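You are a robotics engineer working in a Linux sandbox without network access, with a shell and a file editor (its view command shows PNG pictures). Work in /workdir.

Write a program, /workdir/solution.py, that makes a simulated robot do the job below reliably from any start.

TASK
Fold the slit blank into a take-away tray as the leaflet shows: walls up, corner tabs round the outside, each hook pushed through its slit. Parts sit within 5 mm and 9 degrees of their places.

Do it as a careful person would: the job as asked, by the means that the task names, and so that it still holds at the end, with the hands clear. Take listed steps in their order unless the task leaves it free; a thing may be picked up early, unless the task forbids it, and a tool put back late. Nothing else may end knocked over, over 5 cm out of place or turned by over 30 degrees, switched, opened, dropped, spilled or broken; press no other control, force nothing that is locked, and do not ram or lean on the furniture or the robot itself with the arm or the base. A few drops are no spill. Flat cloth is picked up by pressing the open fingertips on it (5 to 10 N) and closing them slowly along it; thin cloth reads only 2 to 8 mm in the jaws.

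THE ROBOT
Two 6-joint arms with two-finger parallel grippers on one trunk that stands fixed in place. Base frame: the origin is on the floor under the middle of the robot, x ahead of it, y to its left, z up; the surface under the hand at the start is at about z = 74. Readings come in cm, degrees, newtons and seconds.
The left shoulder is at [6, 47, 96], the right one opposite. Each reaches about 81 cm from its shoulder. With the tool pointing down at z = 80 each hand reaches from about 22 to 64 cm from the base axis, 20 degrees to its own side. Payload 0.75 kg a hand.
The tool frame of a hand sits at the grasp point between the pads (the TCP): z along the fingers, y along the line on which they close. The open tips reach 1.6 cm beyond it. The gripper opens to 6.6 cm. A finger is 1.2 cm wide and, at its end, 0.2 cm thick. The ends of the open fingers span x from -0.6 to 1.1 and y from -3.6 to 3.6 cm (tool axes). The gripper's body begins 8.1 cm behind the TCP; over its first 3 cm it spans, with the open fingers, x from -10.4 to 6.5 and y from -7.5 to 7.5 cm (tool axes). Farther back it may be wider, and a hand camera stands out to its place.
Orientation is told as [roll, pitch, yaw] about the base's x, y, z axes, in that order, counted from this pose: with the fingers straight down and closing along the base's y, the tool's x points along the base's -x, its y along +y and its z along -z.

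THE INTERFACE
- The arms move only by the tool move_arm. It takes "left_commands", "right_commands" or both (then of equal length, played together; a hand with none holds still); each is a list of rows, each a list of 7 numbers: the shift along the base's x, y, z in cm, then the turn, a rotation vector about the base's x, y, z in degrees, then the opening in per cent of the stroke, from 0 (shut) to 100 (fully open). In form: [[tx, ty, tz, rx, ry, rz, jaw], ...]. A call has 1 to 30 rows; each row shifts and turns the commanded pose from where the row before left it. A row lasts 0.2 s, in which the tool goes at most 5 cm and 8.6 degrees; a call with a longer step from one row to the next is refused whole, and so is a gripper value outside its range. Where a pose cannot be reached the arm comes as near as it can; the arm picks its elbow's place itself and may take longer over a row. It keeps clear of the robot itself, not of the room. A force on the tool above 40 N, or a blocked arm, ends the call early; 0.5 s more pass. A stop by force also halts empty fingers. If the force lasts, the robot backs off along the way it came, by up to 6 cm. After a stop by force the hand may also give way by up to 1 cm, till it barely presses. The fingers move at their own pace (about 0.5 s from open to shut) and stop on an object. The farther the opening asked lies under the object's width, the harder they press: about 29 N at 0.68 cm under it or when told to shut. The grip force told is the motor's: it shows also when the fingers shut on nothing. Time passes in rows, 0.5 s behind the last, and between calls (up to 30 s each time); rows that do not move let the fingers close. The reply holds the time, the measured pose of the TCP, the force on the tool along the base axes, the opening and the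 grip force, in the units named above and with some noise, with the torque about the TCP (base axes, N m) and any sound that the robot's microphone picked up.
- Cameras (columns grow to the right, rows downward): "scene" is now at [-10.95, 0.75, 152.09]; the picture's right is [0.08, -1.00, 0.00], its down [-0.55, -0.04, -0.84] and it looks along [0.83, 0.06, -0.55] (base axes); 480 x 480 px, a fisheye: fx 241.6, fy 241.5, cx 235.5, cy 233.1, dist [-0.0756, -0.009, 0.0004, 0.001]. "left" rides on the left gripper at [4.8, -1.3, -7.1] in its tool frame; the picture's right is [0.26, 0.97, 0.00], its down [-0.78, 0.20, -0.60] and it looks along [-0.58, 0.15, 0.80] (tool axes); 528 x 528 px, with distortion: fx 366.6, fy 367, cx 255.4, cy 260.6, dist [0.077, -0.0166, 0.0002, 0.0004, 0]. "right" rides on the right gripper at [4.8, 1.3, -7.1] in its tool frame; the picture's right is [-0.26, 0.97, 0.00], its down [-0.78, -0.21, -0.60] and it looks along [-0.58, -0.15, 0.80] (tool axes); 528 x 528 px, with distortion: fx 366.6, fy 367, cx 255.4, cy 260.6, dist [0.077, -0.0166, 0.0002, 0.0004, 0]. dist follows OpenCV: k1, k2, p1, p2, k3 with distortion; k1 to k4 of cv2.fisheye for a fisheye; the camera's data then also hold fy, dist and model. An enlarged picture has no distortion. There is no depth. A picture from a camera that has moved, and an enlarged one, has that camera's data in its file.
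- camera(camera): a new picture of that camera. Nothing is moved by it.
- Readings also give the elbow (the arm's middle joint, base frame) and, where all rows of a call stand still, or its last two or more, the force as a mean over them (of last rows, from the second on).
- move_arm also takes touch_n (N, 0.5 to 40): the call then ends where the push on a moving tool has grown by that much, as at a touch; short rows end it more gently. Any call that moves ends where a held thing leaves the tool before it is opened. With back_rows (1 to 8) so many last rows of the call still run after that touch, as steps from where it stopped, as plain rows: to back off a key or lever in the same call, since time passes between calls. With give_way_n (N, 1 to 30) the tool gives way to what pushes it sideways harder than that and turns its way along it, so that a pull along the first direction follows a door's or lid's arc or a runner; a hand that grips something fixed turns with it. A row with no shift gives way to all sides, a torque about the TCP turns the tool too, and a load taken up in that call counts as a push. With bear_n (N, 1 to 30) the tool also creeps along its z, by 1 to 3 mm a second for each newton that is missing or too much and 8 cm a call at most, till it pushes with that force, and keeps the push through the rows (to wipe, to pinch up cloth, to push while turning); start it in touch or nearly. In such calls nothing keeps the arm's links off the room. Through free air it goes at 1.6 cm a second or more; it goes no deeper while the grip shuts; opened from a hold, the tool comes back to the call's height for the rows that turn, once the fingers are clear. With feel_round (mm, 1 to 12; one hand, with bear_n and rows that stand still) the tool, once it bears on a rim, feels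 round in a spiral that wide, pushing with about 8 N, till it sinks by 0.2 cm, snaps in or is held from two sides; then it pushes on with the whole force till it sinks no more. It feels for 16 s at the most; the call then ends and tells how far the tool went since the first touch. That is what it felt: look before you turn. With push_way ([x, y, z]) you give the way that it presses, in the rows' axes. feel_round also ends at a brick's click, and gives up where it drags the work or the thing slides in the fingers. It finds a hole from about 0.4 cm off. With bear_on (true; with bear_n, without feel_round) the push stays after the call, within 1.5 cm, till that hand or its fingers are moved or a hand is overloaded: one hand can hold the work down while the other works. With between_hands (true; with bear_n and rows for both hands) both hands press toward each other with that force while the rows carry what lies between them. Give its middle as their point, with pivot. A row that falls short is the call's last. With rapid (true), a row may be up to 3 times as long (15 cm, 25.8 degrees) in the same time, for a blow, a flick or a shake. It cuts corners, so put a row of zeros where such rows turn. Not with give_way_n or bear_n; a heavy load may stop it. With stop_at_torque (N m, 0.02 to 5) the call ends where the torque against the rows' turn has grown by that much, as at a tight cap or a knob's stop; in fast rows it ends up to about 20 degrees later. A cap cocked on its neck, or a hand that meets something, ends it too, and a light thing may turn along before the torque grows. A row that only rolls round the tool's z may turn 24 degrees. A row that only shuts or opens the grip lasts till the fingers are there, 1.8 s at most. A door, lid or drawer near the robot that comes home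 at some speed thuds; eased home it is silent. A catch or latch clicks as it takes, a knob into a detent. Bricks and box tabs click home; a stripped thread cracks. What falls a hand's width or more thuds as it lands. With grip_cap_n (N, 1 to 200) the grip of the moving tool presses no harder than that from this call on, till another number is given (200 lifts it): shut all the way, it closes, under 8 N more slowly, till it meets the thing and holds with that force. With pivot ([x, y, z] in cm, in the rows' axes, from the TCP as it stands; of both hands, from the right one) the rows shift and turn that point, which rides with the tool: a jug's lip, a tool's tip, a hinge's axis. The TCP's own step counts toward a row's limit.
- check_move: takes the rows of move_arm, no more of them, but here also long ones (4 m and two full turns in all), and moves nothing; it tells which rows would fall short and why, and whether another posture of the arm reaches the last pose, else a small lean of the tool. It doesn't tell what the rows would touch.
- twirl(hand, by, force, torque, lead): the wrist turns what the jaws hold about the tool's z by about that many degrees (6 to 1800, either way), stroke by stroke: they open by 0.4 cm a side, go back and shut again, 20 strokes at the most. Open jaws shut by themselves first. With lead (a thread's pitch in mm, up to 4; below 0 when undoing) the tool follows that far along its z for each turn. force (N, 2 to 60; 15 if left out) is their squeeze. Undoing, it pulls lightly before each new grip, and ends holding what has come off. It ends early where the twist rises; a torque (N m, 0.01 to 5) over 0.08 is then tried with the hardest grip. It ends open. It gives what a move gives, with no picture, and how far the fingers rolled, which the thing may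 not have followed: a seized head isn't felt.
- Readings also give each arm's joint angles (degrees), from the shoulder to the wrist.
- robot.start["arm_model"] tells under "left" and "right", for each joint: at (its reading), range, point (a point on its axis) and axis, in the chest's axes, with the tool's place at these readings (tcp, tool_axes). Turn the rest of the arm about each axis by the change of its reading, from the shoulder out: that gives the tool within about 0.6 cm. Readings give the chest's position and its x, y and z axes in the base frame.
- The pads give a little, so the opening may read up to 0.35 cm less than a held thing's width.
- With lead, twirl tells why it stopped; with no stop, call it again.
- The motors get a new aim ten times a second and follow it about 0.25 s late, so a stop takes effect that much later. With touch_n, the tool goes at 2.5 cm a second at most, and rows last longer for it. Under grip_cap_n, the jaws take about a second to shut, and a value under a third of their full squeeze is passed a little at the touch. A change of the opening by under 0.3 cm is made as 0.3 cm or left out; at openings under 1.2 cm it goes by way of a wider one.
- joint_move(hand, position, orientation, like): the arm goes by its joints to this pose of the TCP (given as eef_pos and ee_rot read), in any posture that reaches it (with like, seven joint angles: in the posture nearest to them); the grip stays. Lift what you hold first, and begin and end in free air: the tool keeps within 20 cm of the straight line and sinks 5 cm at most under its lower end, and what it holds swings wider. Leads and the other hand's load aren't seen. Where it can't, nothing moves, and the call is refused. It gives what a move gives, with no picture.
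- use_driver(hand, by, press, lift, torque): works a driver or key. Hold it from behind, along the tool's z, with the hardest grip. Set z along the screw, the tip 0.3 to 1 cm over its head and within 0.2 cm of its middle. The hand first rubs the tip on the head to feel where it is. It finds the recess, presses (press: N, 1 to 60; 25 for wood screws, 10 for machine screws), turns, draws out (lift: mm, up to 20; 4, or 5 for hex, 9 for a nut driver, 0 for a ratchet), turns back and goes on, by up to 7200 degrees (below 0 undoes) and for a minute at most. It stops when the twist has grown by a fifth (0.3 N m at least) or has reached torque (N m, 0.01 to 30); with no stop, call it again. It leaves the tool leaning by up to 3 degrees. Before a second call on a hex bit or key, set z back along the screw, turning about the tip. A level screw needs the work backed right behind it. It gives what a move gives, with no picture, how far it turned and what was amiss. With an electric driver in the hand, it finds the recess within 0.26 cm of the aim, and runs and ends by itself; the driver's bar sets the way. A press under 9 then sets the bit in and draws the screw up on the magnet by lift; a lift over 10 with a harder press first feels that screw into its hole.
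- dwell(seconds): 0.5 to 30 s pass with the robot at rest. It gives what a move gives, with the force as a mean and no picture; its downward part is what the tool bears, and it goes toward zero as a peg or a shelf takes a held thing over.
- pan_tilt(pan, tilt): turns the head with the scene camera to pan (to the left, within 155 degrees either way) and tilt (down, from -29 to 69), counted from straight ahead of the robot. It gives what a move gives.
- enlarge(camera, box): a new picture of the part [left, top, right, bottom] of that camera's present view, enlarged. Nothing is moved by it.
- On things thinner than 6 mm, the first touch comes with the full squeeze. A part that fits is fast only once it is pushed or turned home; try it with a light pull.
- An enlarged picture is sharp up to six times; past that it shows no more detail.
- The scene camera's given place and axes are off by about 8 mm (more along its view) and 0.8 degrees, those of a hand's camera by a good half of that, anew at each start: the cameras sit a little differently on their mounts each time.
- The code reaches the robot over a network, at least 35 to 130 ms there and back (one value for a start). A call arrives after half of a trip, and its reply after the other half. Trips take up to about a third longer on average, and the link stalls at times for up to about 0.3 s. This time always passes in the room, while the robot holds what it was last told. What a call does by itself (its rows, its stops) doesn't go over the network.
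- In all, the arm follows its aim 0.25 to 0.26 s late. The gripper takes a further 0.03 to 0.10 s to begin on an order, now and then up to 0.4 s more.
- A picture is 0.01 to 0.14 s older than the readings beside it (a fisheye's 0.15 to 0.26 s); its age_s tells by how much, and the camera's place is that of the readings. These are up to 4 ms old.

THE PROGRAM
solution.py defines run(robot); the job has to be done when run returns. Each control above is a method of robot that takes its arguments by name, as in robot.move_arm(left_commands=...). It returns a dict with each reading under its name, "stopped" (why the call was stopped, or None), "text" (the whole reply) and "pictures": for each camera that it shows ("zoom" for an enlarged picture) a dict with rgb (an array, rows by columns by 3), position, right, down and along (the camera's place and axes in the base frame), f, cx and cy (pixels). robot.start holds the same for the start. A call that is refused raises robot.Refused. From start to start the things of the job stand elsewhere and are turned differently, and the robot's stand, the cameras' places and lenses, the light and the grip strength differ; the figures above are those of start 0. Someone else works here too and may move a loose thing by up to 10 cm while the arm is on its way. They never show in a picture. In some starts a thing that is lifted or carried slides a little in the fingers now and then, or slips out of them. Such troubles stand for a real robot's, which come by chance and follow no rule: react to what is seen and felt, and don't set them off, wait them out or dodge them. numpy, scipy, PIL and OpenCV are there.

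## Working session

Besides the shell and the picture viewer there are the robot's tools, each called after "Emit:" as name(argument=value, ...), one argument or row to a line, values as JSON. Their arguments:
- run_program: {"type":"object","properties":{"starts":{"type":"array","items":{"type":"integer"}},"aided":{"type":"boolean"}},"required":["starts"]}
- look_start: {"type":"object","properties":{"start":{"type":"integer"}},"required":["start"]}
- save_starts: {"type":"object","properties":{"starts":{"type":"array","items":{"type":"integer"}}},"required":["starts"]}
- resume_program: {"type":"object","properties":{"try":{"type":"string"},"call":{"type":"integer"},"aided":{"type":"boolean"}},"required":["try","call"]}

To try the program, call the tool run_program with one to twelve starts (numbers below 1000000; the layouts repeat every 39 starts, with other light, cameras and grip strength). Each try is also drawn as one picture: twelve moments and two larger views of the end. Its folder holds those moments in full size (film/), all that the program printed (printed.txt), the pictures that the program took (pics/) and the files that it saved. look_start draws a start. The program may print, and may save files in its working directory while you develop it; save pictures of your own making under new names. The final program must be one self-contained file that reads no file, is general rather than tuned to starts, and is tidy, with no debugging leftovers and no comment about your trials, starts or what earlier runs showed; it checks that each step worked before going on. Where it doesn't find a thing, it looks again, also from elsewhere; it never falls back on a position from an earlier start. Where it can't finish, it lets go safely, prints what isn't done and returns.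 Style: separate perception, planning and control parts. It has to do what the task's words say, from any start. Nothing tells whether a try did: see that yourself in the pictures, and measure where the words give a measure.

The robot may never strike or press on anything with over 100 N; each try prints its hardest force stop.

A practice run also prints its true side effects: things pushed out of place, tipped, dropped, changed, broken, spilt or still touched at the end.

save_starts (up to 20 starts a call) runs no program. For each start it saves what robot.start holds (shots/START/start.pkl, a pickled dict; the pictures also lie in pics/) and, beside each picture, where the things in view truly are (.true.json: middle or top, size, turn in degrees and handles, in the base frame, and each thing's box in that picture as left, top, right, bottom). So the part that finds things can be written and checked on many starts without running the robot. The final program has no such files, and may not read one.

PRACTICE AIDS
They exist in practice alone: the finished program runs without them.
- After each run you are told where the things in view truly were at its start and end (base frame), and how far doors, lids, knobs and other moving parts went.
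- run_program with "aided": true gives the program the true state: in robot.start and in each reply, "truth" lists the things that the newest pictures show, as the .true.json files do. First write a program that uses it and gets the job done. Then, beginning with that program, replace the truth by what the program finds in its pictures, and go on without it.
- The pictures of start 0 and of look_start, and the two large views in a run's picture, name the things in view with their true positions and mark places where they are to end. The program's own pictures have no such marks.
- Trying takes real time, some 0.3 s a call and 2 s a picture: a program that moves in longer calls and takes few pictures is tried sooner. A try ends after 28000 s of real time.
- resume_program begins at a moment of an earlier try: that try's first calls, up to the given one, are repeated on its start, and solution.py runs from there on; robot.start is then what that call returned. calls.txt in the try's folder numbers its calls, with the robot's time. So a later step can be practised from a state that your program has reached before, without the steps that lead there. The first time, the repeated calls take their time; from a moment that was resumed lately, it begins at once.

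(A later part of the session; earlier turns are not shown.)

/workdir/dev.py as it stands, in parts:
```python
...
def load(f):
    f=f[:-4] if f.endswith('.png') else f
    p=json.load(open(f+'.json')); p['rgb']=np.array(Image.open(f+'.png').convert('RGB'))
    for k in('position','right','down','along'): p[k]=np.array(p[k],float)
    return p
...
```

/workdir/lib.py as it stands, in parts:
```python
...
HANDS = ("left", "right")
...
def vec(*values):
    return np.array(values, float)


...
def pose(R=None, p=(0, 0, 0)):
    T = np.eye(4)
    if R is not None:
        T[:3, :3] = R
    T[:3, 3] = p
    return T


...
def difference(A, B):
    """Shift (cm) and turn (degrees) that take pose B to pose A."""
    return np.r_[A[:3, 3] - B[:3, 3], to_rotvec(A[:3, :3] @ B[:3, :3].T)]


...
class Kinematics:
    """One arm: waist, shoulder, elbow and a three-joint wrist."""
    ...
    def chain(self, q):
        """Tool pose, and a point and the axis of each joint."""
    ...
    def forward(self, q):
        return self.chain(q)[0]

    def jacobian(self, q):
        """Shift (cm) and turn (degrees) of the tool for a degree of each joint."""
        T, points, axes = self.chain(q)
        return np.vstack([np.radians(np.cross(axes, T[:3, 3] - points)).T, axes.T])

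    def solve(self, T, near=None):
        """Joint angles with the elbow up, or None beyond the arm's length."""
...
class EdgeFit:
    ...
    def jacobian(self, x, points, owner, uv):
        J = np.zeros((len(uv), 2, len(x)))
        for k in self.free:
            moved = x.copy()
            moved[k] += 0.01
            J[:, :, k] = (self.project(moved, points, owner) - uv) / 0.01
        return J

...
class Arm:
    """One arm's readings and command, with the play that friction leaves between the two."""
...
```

Emit:
run_program(
  starts=[2,30,35],
)

```text
start 2: the program ran to its end; ended at 202 s after 132 calls; force stops 0; side effects: none; picture: runs/026_start2/film.png
truly, at the start (base frame, cm): slit tray blank middle [35.3, 4.4, 74.1], turned -80.0 degrees; slit tray blank right end wall middle [38.3, -12.2, 74.1], turned to 0.0 degrees (shut 90.0, open 0.0); slit tray blank front right corner tab middle [25.5, -14.4, 74.1], turned to 0.0 degrees (shut 90.0, open 0.0); slit tray blank left end wall middle [32.4, 21.1, 74.1], turned to 0.0 degrees (shut 90.0, open 0.0); slit tray blank front side wall middle [22.8, 2.2, 74.1], turned to 0.0 degrees (shut 90.0, open 0.0); slit tray blank back left corner tab middle [45.1, 23.3, 74.1], turned to 0.0 degrees (shut 90.0, open 0.0); slit tray blank back right corner tab middle [51.0, -9.9, 74.1], turned to 0.0 degrees (shut 90.0, open 0.0); slit tray blank back left hook middle [44.7, 25.4, 74.1], turned to 0.0 degrees (shut 90.0, open 0.0); slit tray blank back right hook middle [51.4, -12.0, 74.1], turned to 0.0 degrees (shut 90.0, open 0.0); slit tray blank back side wall middle [47.9, 6.7, 74.1], turned to 0.0 degrees (shut 90.0, open 0.0); tray leaflet middle [72.1, -5.3, 87.3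], turned -78.0 degrees
truly, at the end (base frame, cm): slit tray blank middle [35.3, 4.4, 74.1], turned -80.0 degrees; slit tray blank left end wall middle [32.4, 21.1, 74.1], turned to 0.0 degrees (shut 90.0, open 0.0); slit tray blank right end wall middle [38.3, -12.2, 74.1], turned to 0.0 degrees (shut 90.0, open 0.0); slit tray blank back left hook middle [44.7, 25.4, 74.1], turned to 0.0 degrees (shut 90.0, open 0.0); slit tray blank back left corner tab middle [45.1, 23.3, 74.1], turned to 0.0 degrees (shut 90.0, open 0.0); slit tray blank back right hook middle [51.4, -12.0, 74.1], turned to 0.0 degrees (shut 90.0, open 0.0); slit tray blank front right corner tab middle [25.5, -14.4, 74.1], turned to 0.0 degrees (shut 90.0, open 0.0); slit tray blank back right corner tab middle [51.0, -9.9, 74.1], turned to 0.0 degrees (shut 90.0, open 0.0); slit tray blank front side wall middle [22.8, 2.2, 74.1], turned to 0.0 degrees (shut 90.0, open 0.0); slit tray blank back side wall middle [47.9, 6.7, 74.1], turned to 0.0 degrees (shut 90.0, open 0.0); tray leaflet middle [72.1, -5.3, 87.3], turned -78.0 degrees
truly, parts that move: slit tray blank right end wall turns from 90 (shut) to 0 (open) degrees: 0 at the start, 0 to 0 on the way, 0 at the end; slit tray blank front right corner tab turns from 90 (shut) to 0 (open) degrees: 0 at the start, 0 to 0 on the way, 0 at the end; slit tray blank left end wall turns from 90 (shut) to 0 (open) degrees: 0 at the start, 0 to 0 on the way, 0 at the end; slit tray blank front side wall turns from 90 (shut) to 0 (open) degrees: 0 at the start, 0 to 0 on the way, 0 at the end; slit tray blank back left corner tab turns from 90 (shut) to 0 (open) degrees: 0 at the start, 0 to 0 on the way, 0 at the end; slit tray blank back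 right corner tab turns from 90 (shut) to 0 (open) degrees: 0 at the start, 0 to 0 on the way, 0 at the end; slit tray blank back left hook turns from 90 (shut) to 0 (open) degrees: 0 at the start, 0 to 0 on the way, 0 at the end; slit tray blank back right hook turns from 90 (shut) to 0 (open) degrees: 0 at the start, 0 to 0 on the way, 0 at the end

start 30: the program ran to its end; ended at 210 s after 132 calls; force stops 0; side effects: none; picture: runs/026_start30/film.png
truly, at the start (base frame, cm): slit tray blank middle [39.8, -0.1, 74.1], turned -101.0 degrees; slit tray blank left end wall middle [43.1, 16.6, 74.1], turned to 0.0 degrees (shut 90.0, open 0.0); slit tray blank front left corner tab middle [30.4, 18.9, 74.1], turned to 0.0 degrees (shut 90.0, open 0.0); slit tray blank right end wall middle [36.5, -16.7, 74.1], turned to 0.0 degrees (shut 90.0, open 0.0); slit tray blank back left corner tab middle [55.7, 13.9, 74.1], turned to 0.0 degrees (shut 90.0, open 0.0); slit tray blank front side wall middle [27.2, 2.4, 74.1], turned to 0.0 degrees (shut 90.0, open 0.0); slit tray blank back left hook middle [56.1, 16.1, 74.1], turned to 0.0 degrees (shut 90.0, open 0.0); slit tray blank front right corner tab middle [23.8, -14.1, 74.1], turned to 0.0 degrees (shut 90.0, open 0.0); slit tray blank back side wall middle [52.3, -2.5, 74.1], turned to 0.0 degrees (shut 90.0, open 0.0); slit tray blank back right corner tab middle [49.2, -19.1, 74.1], turned to 0.0 degrees (shut 90.0, open 0.0); slit tray blank back right hook middle [48.7, -21.2, 74.1], turned to 0.0 degrees (shut 90.0, open 0.0); tray leaflet middle [73.0, 6.2, 87.3], turned -90.0 degrees
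truly, at the end (base frame, cm): slit tray blank middle [39.8, -0.1, 74.1], turned -101.0 degrees; slit tray blank front left corner tab middle [30.4, 18.9, 74.1], turned to 0.0 degrees (shut 90.0, open 0.0); slit tray blank back right hook middle [48.7, -21.2, 74.1], turned to 0.0 degrees (shut 90.0, open 0.0); slit tray blank right end wall middle [36.5, -16.7, 74.1], turned to 0.0 degrees (shut 90.0, open 0.0); slit tray blank back right corner tab middle [49.2, -19.1, 74.1], turned to 0.0 degrees (shut 90.0, open 0.0); slit tray blank left end wall middle [43.1, 16.6, 74.1], turned to 0.0 degrees (shut 90.0, open 0.0); slit tray blank front right corner tab middle [23.8, -14.1, 74.1], turned to 0.0 degrees (shut 90.0, open 0.0); slit tray blank front side wall middle [27.2, 2.4, 74.1], turned to 0.0 degrees (shut 90.0, open 0.0); slit tray blank back side wall middle [52.3, -2.5, 74.1], turned to 0.0 degrees (shut 90.0, open 0.0); slit tray blank back left hook middle [56.1, 16.1, 74.1], turned to 0.0 degrees (shut 90.0, open 0.0); slit tray blank back left corner tab middle [55.7, 13.9, 74.1], turned to 0.0 degrees (shut 90.0, open 0.0)
truly, parts that move: slit tray blank left end wall turns from 90 (shut) to 0 (open) degrees: 0 at the start, 0 to 0 on the way, 0 at the end; slit tray blank front left corner tab turns from 90 (shut) to 0 (open) degrees: 0 at the start, 0 to 0 on the way, 0 at the end; slit tray blank right end wall turns from 90 (shut) to 0 (open) degrees: 0 at the start, 0 to 0 on the way, 0 at the end; slit tray blank back left corner tab turns from 90 (shut) to 0 (open) degrees: 0 at the start, 0 to 0 on the way, 0 at the end; slit tray blank front side wall turns from 90 (shut) to 0 (open) degrees: 0 at the start, 0 to 0 on the way, 0 at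 the end; slit tray blank back left hook turns from 90 (shut) to 0 (open) degrees: 0 at the start, 0 to 0 on the way, 0 at the end; slit tray blank front right corner tab turns from 90 (shut) to 0 (open) degrees: 0 at the start, 0 to 0 on the way, 0 at the end; slit tray blank back side wall turns from 90 (shut) to 0 (open) degrees: 0 at the start, 0 to 0 on the way, 0 at the end

start 35: the program ran to its end; ended at 209 s after 132 calls; force stops 0; side effects: none; picture: runs/026_start35/film.png
truly, at the start (base frame, cm): slit tray blank middle [41.0, 9.5, 74.1], turned -109.0 degrees; slit tray blank front left hook middle [34.9, 31.6, 74.1], turned to 0.0 degrees (shut 90.0, open 0.0); slit tray blank front left corner tab middle [34.2, 29.6, 74.1], turned to 0.0 degrees (shut 90.0, open 0.0); slit tray blank right end wall middle [35.5, -6.6, 74.1], turned to 0.0 degrees (shut 90.0, open 0.0); slit tray blank left end wall middle [46.4, 25.5, 74.1], turned to 0.0 degrees (shut 90.0, open 0.0); slit tray blank back right corner tab middle [47.7, -10.6, 74.1], turned to 0.0 degrees (shut 90.0, open 0.0); slit tray blank back right hook middle [47.0, -12.7, 74.1], turned to 0.0 degrees (shut 90.0, open 0.0); slit tray blank front side wall middle [28.9, 13.6, 74.1], turned to 0.0 degrees (shut 90.0, open 0.0); slit tray blank back left hook middle [59.3, 23.3, 74.1], turned to 0.0 degrees (shut 90.0, open 0.0); slit tray blank back side wall middle [53.1, 5.3, 74.1], turned to 0.0 degrees (shut 90.0, open 0.0); slit tray blank back left corner tab middle [58.6, 21.2, 74.1], turned to 0.0 degrees (shut 90.0, open 0.0); tray leaflet middle [73.6, 10.4, 87.3], turned -98.0 degrees
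truly, at the end (base frame, cm): slit tray blank middle [41.0, 9.5, 74.1], turned -109.0 degrees; slit tray blank front left corner tab middle [34.2, 29.6, 74.1], turned to 0.0 degrees (shut 90.0, open 0.0); slit tray blank front left hook middle [34.9, 31.6, 74.1], turned to 0.0 degrees (shut 90.0, open 0.0); slit tray blank front side wall middle [28.9, 13.6, 74.1], turned to 0.0 degrees (shut 90.0, open 0.0); slit tray blank back right hook middle [47.0, -12.7, 74.1], turned to 0.0 degrees (shut 90.0, open 0.0); slit tray blank left end wall middle [46.4, 25.5, 74.1], turned to 0.0 degrees (shut 90.0, open 0.0); slit tray blank back right corner tab middle [47.7, -10.6, 74.1], turned to 0.0 degrees (shut 90.0, open 0.0); slit tray blank right end wall middle [35.5, -6.6, 74.1], turned to 0.0 degrees (shut 90.0, open 0.0); slit tray blank back left corner tab middle [58.6, 21.2, 74.1], turned to 0.0 degrees (shut 90.0, open 0.0); slit tray blank back left hook middle [59.3, 23.3, 74.1], turned to 0.0 degrees (shut 90.0, open 0.0); slit tray blank back side wall middle [53.1, 5.3, 74.1], turned to 0.0 degrees (shut 90.0, open 0.0); tray leaflet middle [73.6, 10.4, 87.3], turned -98.0 degrees
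truly, parts that move: slit tray blank front left hook turns from 90 (shut) to 0 (open) degrees: 0 at the start, 0 to 0 on the way, 0 at the end; slit tray blank front left corner tab turns from 90 (shut) to 0 (open) degrees: 0 at the start, 0 to 0 on the way, 0 at the end; slit tray blank right end wall turns from 90 (shut) to 0 (open) degrees: 0 at the start, 0 to 0 on the way, 0 at the end; slit tray blank left end wall turns from 90 (shut) to 0 (open) degrees: 0 at the start, 0 to 0 on the way, 0 at the end; slit tray blank back right corner tab turns from 90 (shut) to 0 (open) degrees: 0 at the start, 0 to 0 on the way, 0 at the end; slit tray blank back right hook turns from 90 (shut) to 0 (open) degrees: 0 at the start, 0 to 0 on the way, 0 at the end; slit tray blank front side wall turns from 90 (shut) to 0 (open) degrees: 0 at the start, 0 to 0 on the way, 0 at the end; slit tray blank back left hook turns from 90 (shut) to 0 (open) degrees: 0 at the start, 0 to 0 on the way, 0 at the end
```

```bash
cd /workdir; cat > t8.py <<'E'
from lib import *
import pickle,glob
np.set_printoptions(precision=3,suppress=True,linewidth=200)
def basis(K,q):
    T,P,A=K.chain(q)
    # unit weights at elbow, wrist, tcp, and offsets along tool x: gravity torque on each joint
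    pts=[(P[2],2),(P[3],3),(T[:3,3],6),(T[:3,3]+10*T[:3,0],6)]
    return np.array([[np.cross(A[j],p-P[j])[2]/100*(j<n) for p,n in pts] for j in range(6)])
for f in sorted(glob.glob('runs/026*/id.pkl')):
    data,st=pickle.load(open(f,'rb'))
    for h in HANDS:
        K=Kinematics(st,h);D=[d for d in data if d[0]==h]
        print(f,h,'still',D[0][3]-D[0][4],'rest moves',np.abs([d[4]-d[2][1] for d in D if d[1]=='rest']).mean(0))
        D=[d for d in D if d[1].startswith(('near','far'))]
        for j in range(6):
            R=[d for d in D if abs(d[4][j]-d[2][1][j])>.3 and d[1]!='far']
            y=np.array([d[3][j]-d[4][j] for d in R]);s=np.array([np.sign(d[4][j]-d[2][1][j]) for d in R]);B=np.array([basis(K,d[4])[j] for d in R])
            g=-B@vec(1,1,.5,0)
            X=np.c_[np.ones(len(y)),s];c0=np.linalg.lstsq(X,y,rcond=None)[0];r0=(y-X@c0).std()
            X=np.c_[np.ones(len(y)),s,g,s*abs(g)];c=np.linalg.lstsq(X,y,rcond=None)[0];r=y-X@c
            kinds=[(r*s)[[d[1]==k for d in R]].mean() for k in('near1','near3','near5')]
            print(j,len(y),c0,'%.3f'%r0,c,'%.3f'%r.std(),'g %.2f %.2f'%(g.min(),g.max()),np.array(kinds))
E
python3 t8.py
```

```text
runs/026_start2/id.pkl left still [-0.03   0.01  -0.013 -0.001  0.004 -0.03 ] rest moves [0.028 0.039 0.034 0.055 0.061 0.068]
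0 43 [0.109 0.132] 0.432 [0.109 0.132 0.    0.   ] 0.432 g 0.00 0.00 [-0.033  0.085 -0.033]
1 61 [0.32  0.669] 0.456 [ 0.975  0.244 -1.082  0.709] 0.404 g 0.28 0.80 [-0.001  0.041 -0.039]
2 55 [-0.376  0.399] 0.354 [-1.084  0.351  2.128  0.192] 0.346 g 0.27 0.39 [ 0.07   0.028 -0.097]
3 62 [-0.363  0.111] 0.780 [-0.335 -0.251 -0.967 10.176] 0.772 g -0.04 0.05 [-0.075 -0.032  0.142]
4 52 [-0.282  0.085] 0.864 [-0.266  0.109  5.727 -0.747] 0.842 g -0.05 0.06 [ 0.031 -0.092  0.036]
5 60 [0.63  0.171] 0.899 [0.63  0.171 0.    0.   ] 0.899 g -0.00 0.00 [-0.432  0.308  0.174]
runs/026_start2/id.pkl right still [-0.006 -0.032  0.012  0.018  0.161 -0.007] rest moves [0.029 0.028 0.027 0.05  0.034 0.081]
0 51 [0.001 0.176] 0.417 [0.001 0.176 0.    0.   ] 0.417 g 0.00 0.00 [-0.211  0.125  0.108]
1 60 [0.515 0.671] 0.471 [ 2.553  0.323 -3.273  0.591] 0.187 g 0.40 0.82 [ 0.046 -0.023 -0.028]
2 57 [-0.139  0.371] 0.330 [-2.605  0.065  6.781  0.923] 0.283 g 0.32 0.42 [ 0.079 -0.047 -0.039]
3 60 [-0.346  0.216] 1.214 [ -0.381   0.316 -24.849  -4.756] 1.044 g -0.04 0.03 [ 0.162 -0.52   0.45 ]
4 61 [-0.759  0.146] 0.371 [-0.784  0.159 -4.194 -0.97 ] 0.361 g -0.05 0.02 [-0.004 -0.083  0.088]
5 68 [ 0.19  -0.096] 1.301 [ 0.19  -0.096 -0.    -0.   ] 1.301 g -0.00 0.00 [ 0.12  -0.037 -0.085]
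runs/026_start30/id.pkl left still [ 0.     0.028 -0.044  0.     0.016  0.   ] rest moves [0.02  0.027 0.033 0.045 0.033 0.06 ]
0 50 [0.098 0.144] 0.412 [0.098 0.144 0.    0.   ] 0.412 g 0.00 0.00 [-0.019  0.075 -0.046]
1 65 [0.288 0.694] 0.500 [ 1.287  0.293 -1.635  0.67 ] 0.414 g 0.28 0.80 [-0.001  0.025 -0.029]
2 62 [0.017 0.301] 0.378 [-0.699  0.311  2.126  0.018] 0.371 g 0.27 0.40 [ 0.105 -0.037 -0.077]
3 56 [-0.364  0.216] 0.847 [-0.327  0.283 -2.32  -2.069] 0.843 g -0.04 0.05 [-0.06   0.06   0.004]
4 54 [-0.244  0.086] 0.968 [-0.224  0.229 12.437 -4.026] 0.866 g -0.05 0.06 [ 0.037  0.028 -0.056]
5 66 [0.561 0.022] 0.970 [0.561 0.022 0.    0.   ] 0.970 g -0.00 0.00 [-0.277  0.292  0.027]
runs/026_start30/id.pkl right still [0. 0. 0. 0. 0. 0.] rest moves [0.018 0.029 0.034 0.034 0.047 0.06 ]
0 52 [0.046 0.098] 0.414 [0.046 0.098 0.    0.   ] 0.414 g 0.00 0.00 [-0.312  0.14   0.161]
1 59 [0.336 0.692] 0.450 [ 2.217  0.302 -3.029  0.67 ] 0.210 g 0.40 0.82 [ 0.029 -0.029 -0.   ]
2 58 [0.062 0.357] 0.360 [-2.023 -0.304  5.715  1.892] 0.324 g 0.32 0.42 [ 0.043  0.011 -0.055]
3 57 [-0.329  0.231] 1.209 [ -0.405   0.273 -24.045  -3.687] 1.050 g -0.04 0.03 [-0.053 -0.298  0.359]
4 56 [-0.808  0.213] 0.348 [-0.822  0.235 -2.741 -1.719] 0.343 g -0.05 0.03 [-0.01  -0.084  0.106]
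5 77 [ 0.389 -0.006] 1.398 [ 0.389 -0.006  0.    -0.   ] 1.398 g -0.00 0.00 [-0.158  0.234 -0.076]
runs/026_start35/id.pkl left still [-0.025  0.018 -0.021  0.04   0.095 -0.037] rest moves [0.028 0.023 0.028 0.055 0.05  0.06 ]
0 47 [0.01  0.208] 0.318 [0.01  0.208 0.    0.   ] 0.318 g 0.00 0.00 [ 0.053 -0.093  0.006]
1 64 [-0.184  0.666] 0.445 [ 0.859  0.442 -1.704  0.373] 0.350 g 0.28 0.80 [ 0.007 -0.016  0.008]
2 58 [-0.145  0.38 ] 0.317 [ 0.093  0.541 -0.728 -0.502] 0.315 g 0.27 0.39 [ 0.059 -0.07   0.002]
3 63 [-0.123  0.214] 0.553 [-0.2    0.38   4.124 -4.193] 0.533 g -0.04 0.05 [-0.072  0.072  0.   ]
4 56 [0.039 0.097] 0.628 [ 0.055  0.227  6.037 -4.911] 0.586 g -0.05 0.06 [ 0.114 -0.04  -0.082]
5 70 [0.422 0.062] 0.707 [ 0.422  0.062 -0.     0.   ] 0.707 g -0.00 0.00 [-0.151  0.169 -0.017]
runs/026_start35/id.pkl right still [ 0.003  0.115 -0.172 -0.081 -0.001  0.003] rest moves [0.023 0.046 0.035 0.039 0.047 0.073]
0 53 [-0.025  0.123] 0.484 [-0.025  0.123  0.     0.   ] 0.484 g 0.00 0.00 [-0.294  0.167  0.116]
1 62 [0.78 0.67] 0.533 [ 3.013  0.392 -3.608  0.486] 0.243 g 0.40 0.82 [ 0.049  0.017 -0.079]
2 60 [0.011 0.447] 0.400 [-2.962  0.381  8.109  0.239] 0.349 g 0.33 0.42 [ 0.025  0.03  -0.051]
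3 63 [-0.418  0.179] 1.525 [ -0.535   0.211 -33.339  -3.644] 1.275 g -0.04 0.03 [ 0.173 -0.547  0.368]
4 60 [-1.108  0.217] 0.464 [-1.13   0.23  -4.049 -1.362] 0.457 g -0.05 0.03 [ 0.02  -0.098  0.094]
5 68 [0.306 0.124] 1.640 [0.306 0.124 0.    0.   ] 1.640 g -0.00 0.00 [-0.024  0.318 -0.232]
```

```bash
cd /workdir; cat > t9.py <<'E'
from lib import *
import pickle,glob
np.set_printoptions(precision=2,suppress=True,linewidth=220)
for f in sorted(glob.glob('runs/026*/id.pkl'))[::2]:
    data,st=pickle.load(open(f,'rb'))
    for h in HANDS:
        K=Kinematics(st,h);D=[d for d in data if d[0]==h and d[1].startswith(('near','far'))];print(f,h)
        for g in range(0,len(D),10):
            G=D[g:g+10];off=[];pl=[];rs=[]
            for j in range(6):
                R=[d for d in G if abs(d[4][j]-d[2][1][j])>.25]
                y=np.array([d[3][j]-d[4][j] for d in R]);s=np.array([np.sign(d[4][j]-d[2][1][j]) for d in R])
                X=np.c_[np.ones(len(y)),s];c=np.linalg.lstsq(X,y,rcond=None)[0];off.append(c[0]);pl.append(c[1]);rs.append((y-X@c).std())
            q=G[0][4];print(q.round(0),'off',np.array(off),'cart',K.jacobian(q)@off,'play',np.array(pl),'res',np.array(rs))
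E
python3 t9.py
```

```text
runs/026_start2/id.pkl left
[ 44.  12. 121. -35.  68.  49.] off [ 0.19  1.1  -0.63 -0.45  0.16  1.09] cart [ 0.23 -0.17 -0.28  0.49 -0.45  0.45] play [0.17 0.59 0.36 0.15 0.16 0.15] res [0.05 0.1  0.1  0.16 0.13 0.2 ]
[ 57.  25. 104. -44.  71.  40.] off [ 0.18  0.5  -0.74 -0.64  0.51  0.91] cart [ 0.24 -0.24  0.11  0.09 -0.99  0.36] play [0.18 0.79 0.49 0.15 0.24 0.12] res [0.02 0.05 0.12 0.11 0.13 0.07]
[ 55.   9. 117. -15.  61.  98.] off [-0.34  0.5  -0.44  0.69 -0.31 -0.47] cart [ 0.13 -0.23 -0.17 -0.48  0.46  0.22] play [0.14 0.74 0.41 0.16 0.22 0.17] res [0.07 0.12 0.14 0.18 0.16 0.3 ]
[ 43.  -2. 132. -16.  53.  -4.] off [ 0.75  0.75  0.14 -1.61 -0.89  2.08] cart [ 0.19 -0.15 -0.33  0.53 -1.09  0.05] play [0.12 0.66 0.38 0.04 0.2  0.12] res [0.03 0.11 0.15 0.14 0.15 0.31]
[ 28.  14. 116.  42.  41. -80.] off [ 0.41 -0.43  0.2  -0.18 -1.8   0.22] cart [ 0.38 -0.14  0.2   0.05 -1.69  0.6 ] play [0.18 0.73 0.4  0.03 0.14 0.12] res [0.   0.09 0.14 0.17 0.21 0.2 ]
[ 47.  19. 102. -34.  65.   6.] off [ 0.33 -0.02 -0.16 -1.23 -0.11  1.49] cart [ 0.26 -0.16  0.27 -0.03 -1.47  0.27] play [0.06 0.8  0.41 0.22 0.11 0.23] res [0.07 0.1  0.08 0.09 0.12 0.24]
[ 33.   4. 126.  40.  34. -12.] off [ 0.17  0.19 -0.56 -1.01 -0.41  0.86] cart [ 0.36 -0.09  0.09  0.33 -0.66  0.12] play [ 0.05  0.63  0.47  0.03  0.15 -0.12] res [0.07 0.06 0.16 0.35 0.17 0.25]
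[  6. -12. 154.  68.  40. -73.] off [ 0.68  0.5  -0.07  0.45 -1.47 -0.38] cart [ 0.23  0.02 -0.29  0.86 -0.44  0.23] play [0.19 0.39 0.42 0.08 0.17 0.21] res [0.2  0.14 0.06 0.18 0.24 0.29]
[ 58.  18. 112. 147. -80. -98.] off [-0.32  0.5  -0.74  0.16 -0.24  0.4 ] cart [ 0.23 -0.12 -0.05 -0.15 -0.24  0.82] play [0.16 0.67 0.39 0.2  0.2  0.23] res [0.08 0.15 0.08 0.08 0.06 0.13]
[ 64.  19. 116. 139. -73. -19.] off [-0.56 -0.19 -0.17  0.43  1.06 -0.23] cart [ 0.22 -0.17 -0.11 -1.29  0.33  0.21] play [0.16 0.72 0.36 0.19 0.18 0.13] res [0.11 0.09 0.1  0.13 0.15 0.09]
runs/026_start2/id.pkl right
[ 45.  -6. 139. -30.  38.  87.] off [-0.07  1.27 -0.45 -0.08 -0.59  0.28] cart [ 0.19  0.24 -0.42 -0.01  0.31 -0.06] play [0.23 0.61 0.36 0.04 0.07 0.04] res [0.08 0.14 0.15 0.17 0.18 0.26]
[ 39.   1. 130. -11.  46.  50.] off [ 0.12  0.99 -0.45 -0.44 -0.36  0.4 ] cart [ 0.24  0.16 -0.32 -0.28 -0.06  0.06] play [ 0.18  0.54  0.41  0.22  0.13 -0.13] res [0.08 0.12 0.12 0.18 0.14 0.17]
[ 61.   6. 122. -28.  51. -14.] off [ 0.6   0.44  0.38 -2.28 -1.06  2.72] cart [ 0.21  0.23 -0.22  0.34 -1.65 -0.15] play [0.2  0.61 0.42 0.16 0.16 0.11] res [0.07 0.1  0.09 0.18 0.12 0.16]
[ 49.  19.  99.   1.  60. 107.] off [-0.43  0.   -0.17  1.01 -0.51 -1.  ] cart [0.2  0.2  0.09 1.08 0.18 0.09] play [0.15 0.79 0.44 0.21 0.14 0.16] res [0.1  0.07 0.12 0.14 0.13 0.16]
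[ 45.  25.  95. -17.  90.  -0.] off [ 0.4   0.17 -0.1  -0.8  -0.48  0.66] cart [ 0.2   0.17 -0.09 -0.24 -1.07  0.39] play [0.23 0.75 0.33 0.13 0.13 0.07] res [0.06 0.07 0.19 0.09 0.24 0.13]
[ 31.   0. 128.  -5.  53.  68.] off [-0.33  1.05 -0.44  0.34 -0.52 -0.49] cart [ 0.3   0.1  -0.37  0.2   0.26 -0.02] play [ 0.16  0.57  0.42  0.2   0.12 -0.02] res [0.13 0.09 0.12 0.15 0.17 0.11]
[ 11.   7. 129.  68.  39. -62.] off [ 0.36  0.29 -0.36 -0.05 -1.06 -0.28] cart [ 0.35  0.04 -0.11 -0.69 -0.79 -0.1 ] play [0.17 0.66 0.34 0.23 0.02 0.1 ] res [0.09 0.07 0.12 0.17 0.16 0.21]
[ 30.  11. 117.  29.  61. 111.] off [-0.65  0.56  0.09  1.63 -0.64 -1.89] cart [ 0.27  0.16 -0.22  1.43  0.03 -0.18] play [0.19 0.62 0.42 0.19 0.12 0.16] res [0.08 0.15 0.11 0.15 0.12 0.13]
[ 50.  14. 108. -21.  42. -30.] off [ 0.33 -0.06  0.32 -2.33 -1.28  2.49] cart [ 0.34  0.19  0.14  0.53 -1.76 -0.36] play [ 0.21  0.77  0.39  0.19  0.16 -0.04] res [0.08 0.12 0.16 0.26 0.23 0.24]
[ 19.  13. 114.  33.  45. -46.] off [ 0.43  0.17 -0.13 -0.67 -1.35  0.58] cart [ 0.36  0.11 -0.11 -0.53 -1.1  -0.26] play [0.14 0.79 0.29 0.23 0.23 0.22] res [0.06 0.06 0.15 0.1  0.15 0.16]
runs/026_start35/id.pkl left
[ 44.  13. 121. -36.  68.  49.] off [-0.08  0.23 -0.36  0.06  0.13  0.54] cart [ 0.12 -0.07 -0.   -0.11 -0.33  0.6 ] play [0.23 0.63 0.45 0.18 0.05 0.31] res [0.11 0.04 0.21 0.14 0.12 0.15]
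[ 57.  26. 104. -44.  71.  40.] off [ 0.21 -0.02 -0.61 -0.14  0.71  0.64] cart [ 0.07 -0.2   0.35 -0.15 -0.74  0.56] play [ 0.19  0.7   0.4   0.21 -0.04 -0.01] res [0.08 0.17 0.16 0.12 0.03 0.12]
[ 55.  10. 116. -15.  60.  98.] off [-0.36 -0.22 -0.08  0.82 -0.47 -0.48] cart [ 0.06 -0.18  0.09 -0.97  0.27  0.28] play [0.23 0.51 0.29 0.15 0.12 0.14] res [0.11 0.22 0.12 0.19 0.24 0.19]
[ 43.  -2. 132. -17.  52.  -4.] off [ 0.65  0.36 -0.06 -0.87 -0.16  1.72] cart [ 0.04 -0.16 -0.1   0.33 -0.65  0.42] play [0.04 0.66 0.49 0.22 0.15 0.15] res [0.06 0.11 0.08 0.16 0.28 0.12]
[ 28.  14. 116.  43.  40. -81.] off [ 0.54 -0.64  0.14 -0.63 -0.95  0.72] cart [ 0.07 -0.17  0.32  0.2  -1.1   0.16] play [ 0.26  0.73  0.32  0.1   0.18 -0.12] res [0.07 0.18 0.29 0.42 0.12 0.27]
[ 47.  20. 102. -35.  64.   7.] off [ 0.3  -0.47 -0.04 -0.66  0.37  1.07] cart [ 0.04 -0.06  0.48 -0.08 -1.02  0.46] play [0.18 0.75 0.41 0.18 0.14 0.08] res [0.15 0.15 0.15 0.15 0.06 0.28]
[ 33.   5. 125.  38.  33. -10.] off [-0.17 -0.22 -0.2  -0.09  0.33 -0.26] cart [ 0.1   0.02  0.23 -0.11 -0.22 -0.26] play [ 0.11  0.6   0.4   0.37 -0.   -0.12] res [0.15 0.1  0.2  0.45 0.2  0.4 ]
[  6. -11. 153.  68.  40. -73.] off [ 0.05  0.27 -0.02 -0.14 -0.35 -0.34] cart [ 0.03  0.08 -0.16  0.43 -0.13 -0.21] play [ 0.21  0.55  0.43  0.18 -0.06 -0.03] res [0.27 0.2  0.12 0.3  0.25 0.43]
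[ 58.  19. 112. 146. -80. -97.] off [-0.21 -0.37 -0.27  0.39 -0.01  0.21] cart [ 0.06 -0.1   0.21 -0.73 -0.22  0.63] play [0.19 0.79 0.36 0.23 0.07 0.1 ] res [0.11 0.16 0.14 0.05 0.15 0.18]
[ 63.  20. 116. 139. -73. -19.] off [-0.27 -0.88  0.41  0.34  1.25  0.27] cart [ 0.04 -0.13  0.08 -1.74 -0.05  0.13] play [0.26 0.69 0.34 0.17 0.19 0.03] res [0.08 0.13 0.1  0.08 0.08 0.2 ]
runs/026_start35/id.pkl right
[ 45.  -6. 139. -31.  38.  88.] off [-0.3   1.62 -0.38 -0.02 -0.81  0.18] cart [ 0.2   0.14 -0.63 -0.13  0.57 -0.15] play [ 0.1   0.63  0.39  0.01  0.09 -0.16] res [0.15 0.27 0.14 0.09 0.15 0.29]
[ 39.   0. 130. -11.  46.  50.] off [ 0.07  1.27 -0.37 -0.47 -0.57  0.65] cart [ 0.24  0.12 -0.49 -0.36  0.05 -0.18] play [0.2  0.64 0.5  0.03 0.13 0.02] res [0.14 0.13 0.13 0.12 0.17 0.18]
[ 61.   6. 121. -27.  51. -15.] off [ 0.64  0.72  0.41 -2.67 -1.34  2.98] cart [ 0.29  0.27 -0.36  0.25 -1.87 -0.03] play [0.18 0.55 0.35 0.14 0.25 0.16] res [0.08 0.12 0.23 0.17 0.14 0.25]
[ 49.  19.  99.   1.  60. 107.] off [-0.6   0.25 -0.13  1.31 -0.67 -1.29] cart [ 0.23  0.18 -0.11  1.14  0.45  0.07] play [0.24 0.79 0.47 0.14 0.11 0.12] res [0.09 0.1  0.23 0.2  0.14 0.3 ]
[ 45.  25.  96. -17.  90.  -0.] off [ 0.24  0.41  0.05 -0.99 -0.82  0.82] cart [ 0.31  0.04 -0.32 -0.39 -1.2   0.26] play [0.06 0.79 0.45 0.14 0.18 0.22] res [0.06 0.11 0.18 0.05 0.2  0.13]
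[ 31.  -0. 128.  -4.  53.  68.] off [-0.29  1.31 -0.39  0.25 -0.79 -0.39] cart [ 0.32  0.11 -0.52  0.13  0.25 -0.02] play [0.17 0.63 0.41 0.15 0.2  0.18] res [0.07 0.14 0.28 0.08 0.25 0.27]
[ 11.   6. 128.  67.  39. -62.] off [ 0.47  0.58 -0.22  0.32 -1.39 -0.55] cart [ 0.34  0.06 -0.34 -0.77 -0.66 -0.27] play [0.12 0.66 0.49 0.   0.09 0.32] res [0.13 0.17 0.22 0.35 0.14 0.35]
[ 30.  11. 117.  28.  61. 111.] off [-0.7   0.79  0.22  1.84 -0.78 -2.22] cart [ 0.23  0.16 -0.38  1.53  0.19 -0.11] play [0.13 0.66 0.56 0.17 0.04 0.21] res [0.09 0.21 0.24 0.12 0.22 0.19]
[ 50.  13. 108. -21.  43. -30.] off [ 0.41  0.05  0.6  -3.01 -1.61  3.19] cart [ 0.37  0.12 -0.02  0.38 -2.07 -0.49] play [ 0.15  0.76  0.36  0.04  0.25 -0.07] res [0.12 0.14 0.29 0.25 0.33 0.35]
[ 19.  13. 114.  33.  46. -45.] off [ 0.5   0.29  0.1  -0.82 -1.78  0.51] cart [ 0.33  0.06 -0.32 -0.78 -1.22 -0.24] play [0.18 0.72 0.43 0.19 0.2  0.33] res [0.12 0.14 0.19 0.16 0.15 0.15]
```

```bash
cd /workdir; cat > t9.py <<'E'
from lib import *
import pickle,glob
np.set_printoptions(precision=2,suppress=True,linewidth=220)
def design(K,q,s):
    T,P,A=K.chain(q);Ji=np.linalg.inv(K.jacobian(q))
    tq=lambda p,n:np.array([-np.cross(A[j],p-P[j])[2]*-1/100*(j<n) for j in range(6)])
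    e,w,t,x=tq(P[2],2),tq(P[3],3),tq(T[:3,3],6),tq(T[:3,3]+10*T[:3,0],6)-tq(T[:3,3],6)
    g=e+w+.5*t
    I=np.eye(6);cols=[*Ji[:,:3].T,*(Ji[:,3:]@T[:3,:3]).T,I[1]*g[1],I[2]*g[2],t*(np.arange(6)>2),x*(np.arange(6)>2),*(I*s),I[1]*s[1]*(abs(g[1])-.6),I[2]*s[2]*(abs(g[2])-.35)]
    cols+=[*Ji[:,3:].T] if EXTRA&1 else []
    cols+=[*I] if EXTRA&2 else []
    cols+=[*(Ji[:,:3]@T[:3,:3]).T] if EXTRA&4 else []
    return np.array(cols).T
for EXTRA in (0,1,2,4):
  print('EXTRA',EXTRA)
  for f in sorted(glob.glob('runs/026*/id.pkl')):
    data,st=pickle.load(open(f,'rb'))
    for h in HANDS:
        K=Kinematics(st,h);D=[d for d in data if d[0]==h and d[1].startswith(('near','far'))]
        X,Y,Jn=[],[],[]
        for d in D:
            dq=d[4]-d[2][1];m=np.abs(dq)>.3
            X.append(design(K,d[4],np.sign(dq))[m]);Y.append((d[3]-d[4])[m]);Jn.append(np.arange(6)[m])
        X,Y,Jn=np.vstack(X),np.concatenate(Y),np.concatenate(Jn);W=1/vec(.1,.1,.12,.2,.2,.25)[Jn]
        c=np.linalg.lstsq(X*W[:,None],Y*W,rcond=1e-6)[0];r=Y-X@c
        print(h[0],st[h+'_ee_rot'],c[:3],c[3:6],c[6:10],c[10:18],c[18:],'res',np.array([r[Jn==j].std() for j in range(6)]))
E
python3 t9.py
```

```text
EXTRA 0
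l [0.7, 0.7, -0.2] [-0.04  0.08 -0.67] [-0.94  0.69  0.  ] [ 1.16  1.24  1.55 -0.63] [0.13 0.64 0.42 0.14 0.19 0.15 0.7  0.54] [] res [0.12 0.15 0.14 0.19 0.17 0.26]
r [-0.8, 0.6, 0.3] [-0.01 -0.07 -0.81] [ 0.86  0.65 -0.  ] [1.14 1.21 2.06 0.21] [ 0.16  0.64  0.38  0.17  0.15  0.07  0.66 -0.05] [] res [0.12 0.1  0.13 0.21 0.18 0.23]
l [0.6, 0.7, -0.2] [-0.14  0.2  -0.82] [-0.94  0.91  0.04] [ 1.27  1.12  1.58 -0.64] [ 0.16  0.63  0.32  0.2   0.18  0.1   0.67 -0.66] [] res [0.17 0.15 0.18 0.2  0.2  0.25]
r [-0.7, 0.5, 0.2] [-0.1  -0.11 -0.8 ] [0.86 0.64 0.07] [1.14 1.28 2.08 0.09] [0.11 0.67 0.35 0.17 0.17 0.07 0.75 0.83] [] res [0.13 0.13 0.2  0.23 0.2  0.29]
l [0.3, 0.8, 0.0] [-0.22  0.15 -0.53] [-0.42  0.88 -0.04] [1.27 1.41 2.03 0.16] [ 0.19  0.64  0.38  0.2   0.08  0.05  0.36 -0.34] [] res [0.17 0.19 0.2  0.26 0.21 0.32]
r [-0.9, 0.7, 0.3] [-0.   -0.08 -1.01] [ 1.03  0.74 -0.06] [1.18 1.09 2.23 0.04] [ 0.16  0.65  0.46  0.1   0.16  0.13  0.53 -0.42] [] res [0.14 0.17 0.22 0.24 0.22 0.32]
EXTRA 1
l [0.7, 0.7, -0.2] [-0.04  0.1  -0.67] [-0.92  0.69  0.06] [ 1.16  1.28  1.52 -0.67] [0.13 0.64 0.42 0.14 0.19 0.14 0.71 0.49] [ 0.01 -0.01  0.1 ] res [0.12 0.14 0.13 0.19 0.18 0.26]
r [-0.8, 0.6, 0.3] [-0.01 -0.06 -0.81] [0.87 0.65 0.02] [1.14 1.19 2.02 0.11] [ 0.17  0.64  0.38  0.17  0.15  0.08  0.66 -0.06] [0.03 0.02 0.01] res [0.11 0.1  0.13 0.2  0.18 0.23]
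l [0.6, 0.7, -0.2] [-0.12  0.19 -0.8 ] [-0.94  0.91  0.05] [ 1.26  1.06  1.44 -0.57] [ 0.16  0.63  0.32  0.2   0.18  0.1   0.67 -0.67] [-0.02 -0.04  0.  ] res [0.17 0.16 0.18 0.2  0.2  0.25]
r [-0.7, 0.5, 0.2] [ 0.   -0.03 -0.69] [0.87 0.65 0.09] [1.1  0.74 0.89 0.03] [0.11 0.68 0.34 0.16 0.17 0.08 0.74 0.91] [ 0.17 -0.18  0.  ] res [0.13 0.13 0.2  0.21 0.2  0.28]
l [0.3, 0.8, 0.0] [-0.23  0.16 -0.54] [-0.42  0.89 -0.  ] [ 1.26  1.47  2.14 -0.02] [ 0.19  0.63  0.38  0.2   0.08  0.05  0.37 -0.39] [-0.01  0.01  0.08] res [0.17 0.19 0.2  0.26 0.21 0.32]
r [-0.9, 0.7, 0.3] [ 0.08 -0.01 -0.91] [ 1.05  0.74 -0.08] [ 1.12  0.64  1.16 -0.2 ] [ 0.16  0.65  0.46  0.1   0.16  0.13  0.53 -0.35] [ 0.17 -0.13 -0.08] res [0.13 0.17 0.22 0.23 0.21 0.32]
EXTRA 2
l [0.7, 0.7, -0.2] [-0.09  0.05 -0.69] [-0.92  0.72  0.03] [ 1.04  0.59  1.63 -0.95] [0.13 0.64 0.43 0.14 0.19 0.15 0.73 0.5 ] [-0.12 -0.1  -0.23 -0.02  0.02 -0.03] res [0.11 0.14 0.13 0.19 0.17 0.26]
r [-0.8, 0.6, 0.3] [-0.02 -0.09 -0.81] [0.86 0.65 0.  ] [ 1.24  0.97  2.04 -0.03] [ 0.16  0.64  0.38  0.17  0.15  0.08  0.66 -0.04] [ 0.02  0.1  -0.13  0.04  0.03  0.  ] res [0.12 0.1  0.13 0.21 0.18 0.23]
l [0.6, 0.7, -0.2] [-0.17  0.18 -0.83] [-0.92  0.92  0.04] [ 1.28  1.21  1.45 -0.84] [ 0.16  0.63  0.31  0.2   0.18  0.1   0.68 -0.65] [-0.07  0.    0.01 -0.05  0.03 -0.04] res [0.17 0.15 0.18 0.2  0.21 0.25]
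r [-0.7, 0.5, 0.2] [-0.07 -0.09 -0.84] [0.87 0.65 0.03] [ 0.93  1.36  1.7  -0.14] [0.11 0.67 0.35 0.17 0.17 0.08 0.75 0.85] [-0.   -0.24  0.09  0.04  0.06  0.03] res [0.13 0.13 0.2  0.23 0.2  0.29]
l [0.3, 0.8, 0.0] [-0.34  0.1  -0.54] [-0.38  0.93  0.05] [ 1.43  0.93  2.03 -1.02] [ 0.19  0.64  0.38  0.21  0.08  0.05  0.38 -0.42] [-0.21  0.17 -0.27 -0.05  0.12 -0.05] res [0.17 0.19 0.19 0.26 0.22 0.31]
r [-0.9, 0.7, 0.3] [-0.03 -0.03 -1.  ] [ 1.04  0.75 -0.07] [ 1.08 -0.64  2.37 -0.26] [ 0.16  0.65  0.46  0.09  0.15  0.13  0.53 -0.36] [-0.12 -0.08 -0.6   0.06 -0.04 -0.07] res [0.13 0.17 0.21 0.24 0.22 0.32]
EXTRA 4
l [0.7, 0.7, -0.2] [-0.02  0.09 -0.69] [-0.9   0.63 -0.02] [1.21 1.06 1.42 0.03] [0.13 0.64 0.43 0.14 0.19 0.15 0.7  0.52] [-0.03 -0.03 -0.03] res [0.12 0.14 0.14 0.19 0.17 0.26]
r [-0.8, 0.6, 0.3] [-0.01 -0.07 -0.82] [ 0.86  0.68 -0.  ] [ 1.14  1.23  2.17 -0.25] [ 0.17  0.64  0.38  0.17  0.15  0.08  0.66 -0.05] [ 0.02 -0.01 -0.  ] res [0.11 0.1  0.13 0.21 0.18 0.23]
l [0.6, 0.7, -0.2] [-0.14  0.22 -0.81] [-0.89  0.85  0.02] [1.26 1.14 1.63 0.09] [ 0.16  0.63  0.32  0.2   0.18  0.1   0.67 -0.64] [-0.03 -0.04  0.01] res [0.17 0.15 0.18 0.19 0.19 0.26]
r [-0.7, 0.5, 0.2] [-0.11 -0.12 -0.78] [0.86 0.68 0.07] [ 1.12  1.35  2.25 -0.37] [0.11 0.67 0.35 0.17 0.17 0.07 0.75 0.78] [ 0.02 -0.01  0.02] res [0.13 0.13 0.2  0.23 0.2  0.28]
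l [0.3, 0.8, 0.0] [-0.17  0.14 -0.58] [-0.38  0.88 -0.07] [1.38 1.1  2.07 0.01] [ 0.19  0.64  0.38  0.2   0.08  0.05  0.36 -0.43] [-0.   -0.03 -0.06] res [0.17 0.2  0.19 0.26 0.21 0.32]
r [-0.9, 0.7, 0.3] [ 0.   -0.07 -1.01] [ 1.06  0.8  -0.05] [ 1.19  1.12  2.32 -0.61] [ 0.16  0.65  0.46  0.1   0.15  0.13  0.54 -0.4 ] [ 0.04 -0.03  0.01] res [0.13 0.17 0.22 0.23 0.22 0.31]
```

```bash
cd /workdir; cat > t9.py <<'E'
from lib import *
import pickle,glob
np.set_printoptions(precision=2,suppress=True,linewidth=220)
def model(K,q):
    T,P,A=K.chain(q)
    rise=lambda p:np.cross(A,p-P)[:,2]/100
    e,w,t=rise(P[2])*(np.arange(6)<2),rise(P[3])*(np.arange(6)<3),rise(T[:3,3])
    g=e+w+.5*t
    return g*vec(0,1.19,1.2,4,4,4),vec(.16,.25+.65*abs(g[1]),.39,.16,.16,.1)
for f in sorted(glob.glob('runs/026*/id.pkl')):
    data,st=pickle.load(open(f,'rb'))
    for h in HANDS:
        K=Kinematics(st,h);D=[d for d in data if d[0]==h and d[1].startswith(('near','far'))]
        q0=Arm(st,h).joints;A0=K.forward(q0);A1=K.forward(q0+model(K,q0)[0])
        R=[];C=[];N=[];prev=None;dd=[]
        for d in D:
            T=K.forward(d[3]);T=pose(T[:3,:3]@A0[:3,:3].T@A1[:3,:3],T[:3,3]+A1[:3,3]-A0[:3,3]);aim=K.solve(T,d[3])
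            sag,play=model(K,d[4]);q=np.clip(d[2][1],aim-sag-play,aim-sag+play)
            R.append(d[4]-q);C.append(difference(K.forward(d[4]),K.forward(q)));N.append(d[1]);dd.append(difference(K.forward(d[4]),K.forward(d[2][1])))
        R,C,N,dd=np.array(R),np.array(C),np.array(N),np.array(dd)
        print(f[5:16],h,'mean',R.mean(0),'std',R.std(0),'cart',C.mean(0),C.std(0),'lag1',np.array([np.corrcoef(R[1:,j],R[:-1,j])[0,1] for j in range(6)]))
        print('   ',[(k,C[N==k,:3].std(0).round(2).tolist()) for k in ('far','near1','near3','near5')])
print(np.corrcoef(R.T))
E
python3 t9.py
```

```text
026_start2/ left mean [ 0.06  0.3   0.01 -0.02 -0.06  0.09] std [0.14 0.2  0.12 0.25 0.25 0.31] cart [-0.02  0.   -0.18  0.17  0.08  0.05] [0.07 0.07 0.1  0.23 0.22 0.2 ] lag1 [0.34 0.3  0.13 0.38 0.53 0.25]
    [('far', [0.08, 0.05, 0.06]), ('near1', [0.05, 0.07, 0.08]), ('near3', [0.08, 0.07, 0.1]), ('near5', [0.06, 0.07, 0.12])]
026_start2/ right mean [ 0.09  0.26  0.02 -0.17 -0.14  0.2 ] std [0.19 0.2  0.16 0.47 0.21 0.54] cart [-0.02  0.02 -0.16 -0.14  0.03 -0.  ] [0.08 0.07 0.1  0.29 0.31 0.18] lag1 [0.54 0.18 0.32 0.74 0.1  0.63]
    [('far', [0.05, 0.06, 0.05]), ('near1', [0.08, 0.07, 0.12]), ('near3', [0.06, 0.06, 0.08]), ('near5', [0.09, 0.07, 0.11])]
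026_start30 left mean [ 0.08  0.35  0.06  0.04 -0.11  0.16] std [0.16 0.22 0.18 0.25 0.3  0.37] cart [-0.04 -0.   -0.23  0.14  0.07  0.13] [0.08 0.08 0.12 0.21 0.22 0.2 ] lag1 [0.24 0.16 0.02 0.52 0.62 0.5 ]
    [('far', [0.09, 0.09, 0.07]), ('near1', [0.08, 0.08, 0.08]), ('near3', [0.08, 0.1, 0.12]), ('near5', [0.09, 0.06, 0.13])]
026_start30 right mean [ 0.01  0.26  0.02 -0.16 -0.09  0.04] std [0.18 0.21 0.21 0.44 0.22 0.5 ] cart [-0.01 -0.02 -0.16 -0.17  0.09  0.07] [0.09 0.08 0.1  0.3  0.29 0.19] lag1 [0.51 0.12 0.19 0.74 0.32 0.57]
    [('far', [0.05, 0.1, 0.05]), ('near1', [0.1, 0.08, 0.12]), ('near3', [0.08, 0.08, 0.08]), ('near5', [0.09, 0.08, 0.1])]
026_start35 left mean [ 0.09  0.26 -0.01  0.03 -0.03  0.05] std [0.17 0.22 0.21 0.26 0.26 0.29] cart [-0.04 -0.02 -0.15  0.13  0.15 -0.01] [0.09 0.08 0.11 0.23 0.2  0.18] lag1 [0.53 0.22 0.31 0.14 0.39 0.03]
    [('far', [0.09, 0.06, 0.04]), ('near1', [0.09, 0.08, 0.09]), ('near3', [0.1, 0.09, 0.1]), ('near5', [0.08, 0.09, 0.13])]
026_start35 right mean [ 0.09  0.23  0.1  -0.18 -0.16  0.26] std [0.18 0.21 0.22 0.41 0.21 0.54] cart [-0.04 -0.01 -0.17 -0.15  0.03 -0.04] [0.09 0.09 0.11 0.25 0.29 0.21] lag1 [0.39 0.32 0.15 0.61 0.32 0.53]
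    [('far', [0.08, 0.07, 0.03]), ('near1', [0.1, 0.11, 0.14]), ('near3', [0.08, 0.07, 0.1]), ('near5', [0.1, 0.08, 0.11])]
[[ 1.   -0.08  0.08 -0.72 -0.17  0.74]
 [-0.08  1.   -0.31  0.1   0.17 -0.01]
 [ 0.08 -0.31  1.   -0.11 -0.39  0.08]
 [-0.72  0.1  -0.11  1.    0.33 -0.88]
 [-0.17  0.17 -0.39  0.33  1.   -0.23]
 [ 0.74 -0.01  0.08 -0.88 -0.23  1.  ]]
```

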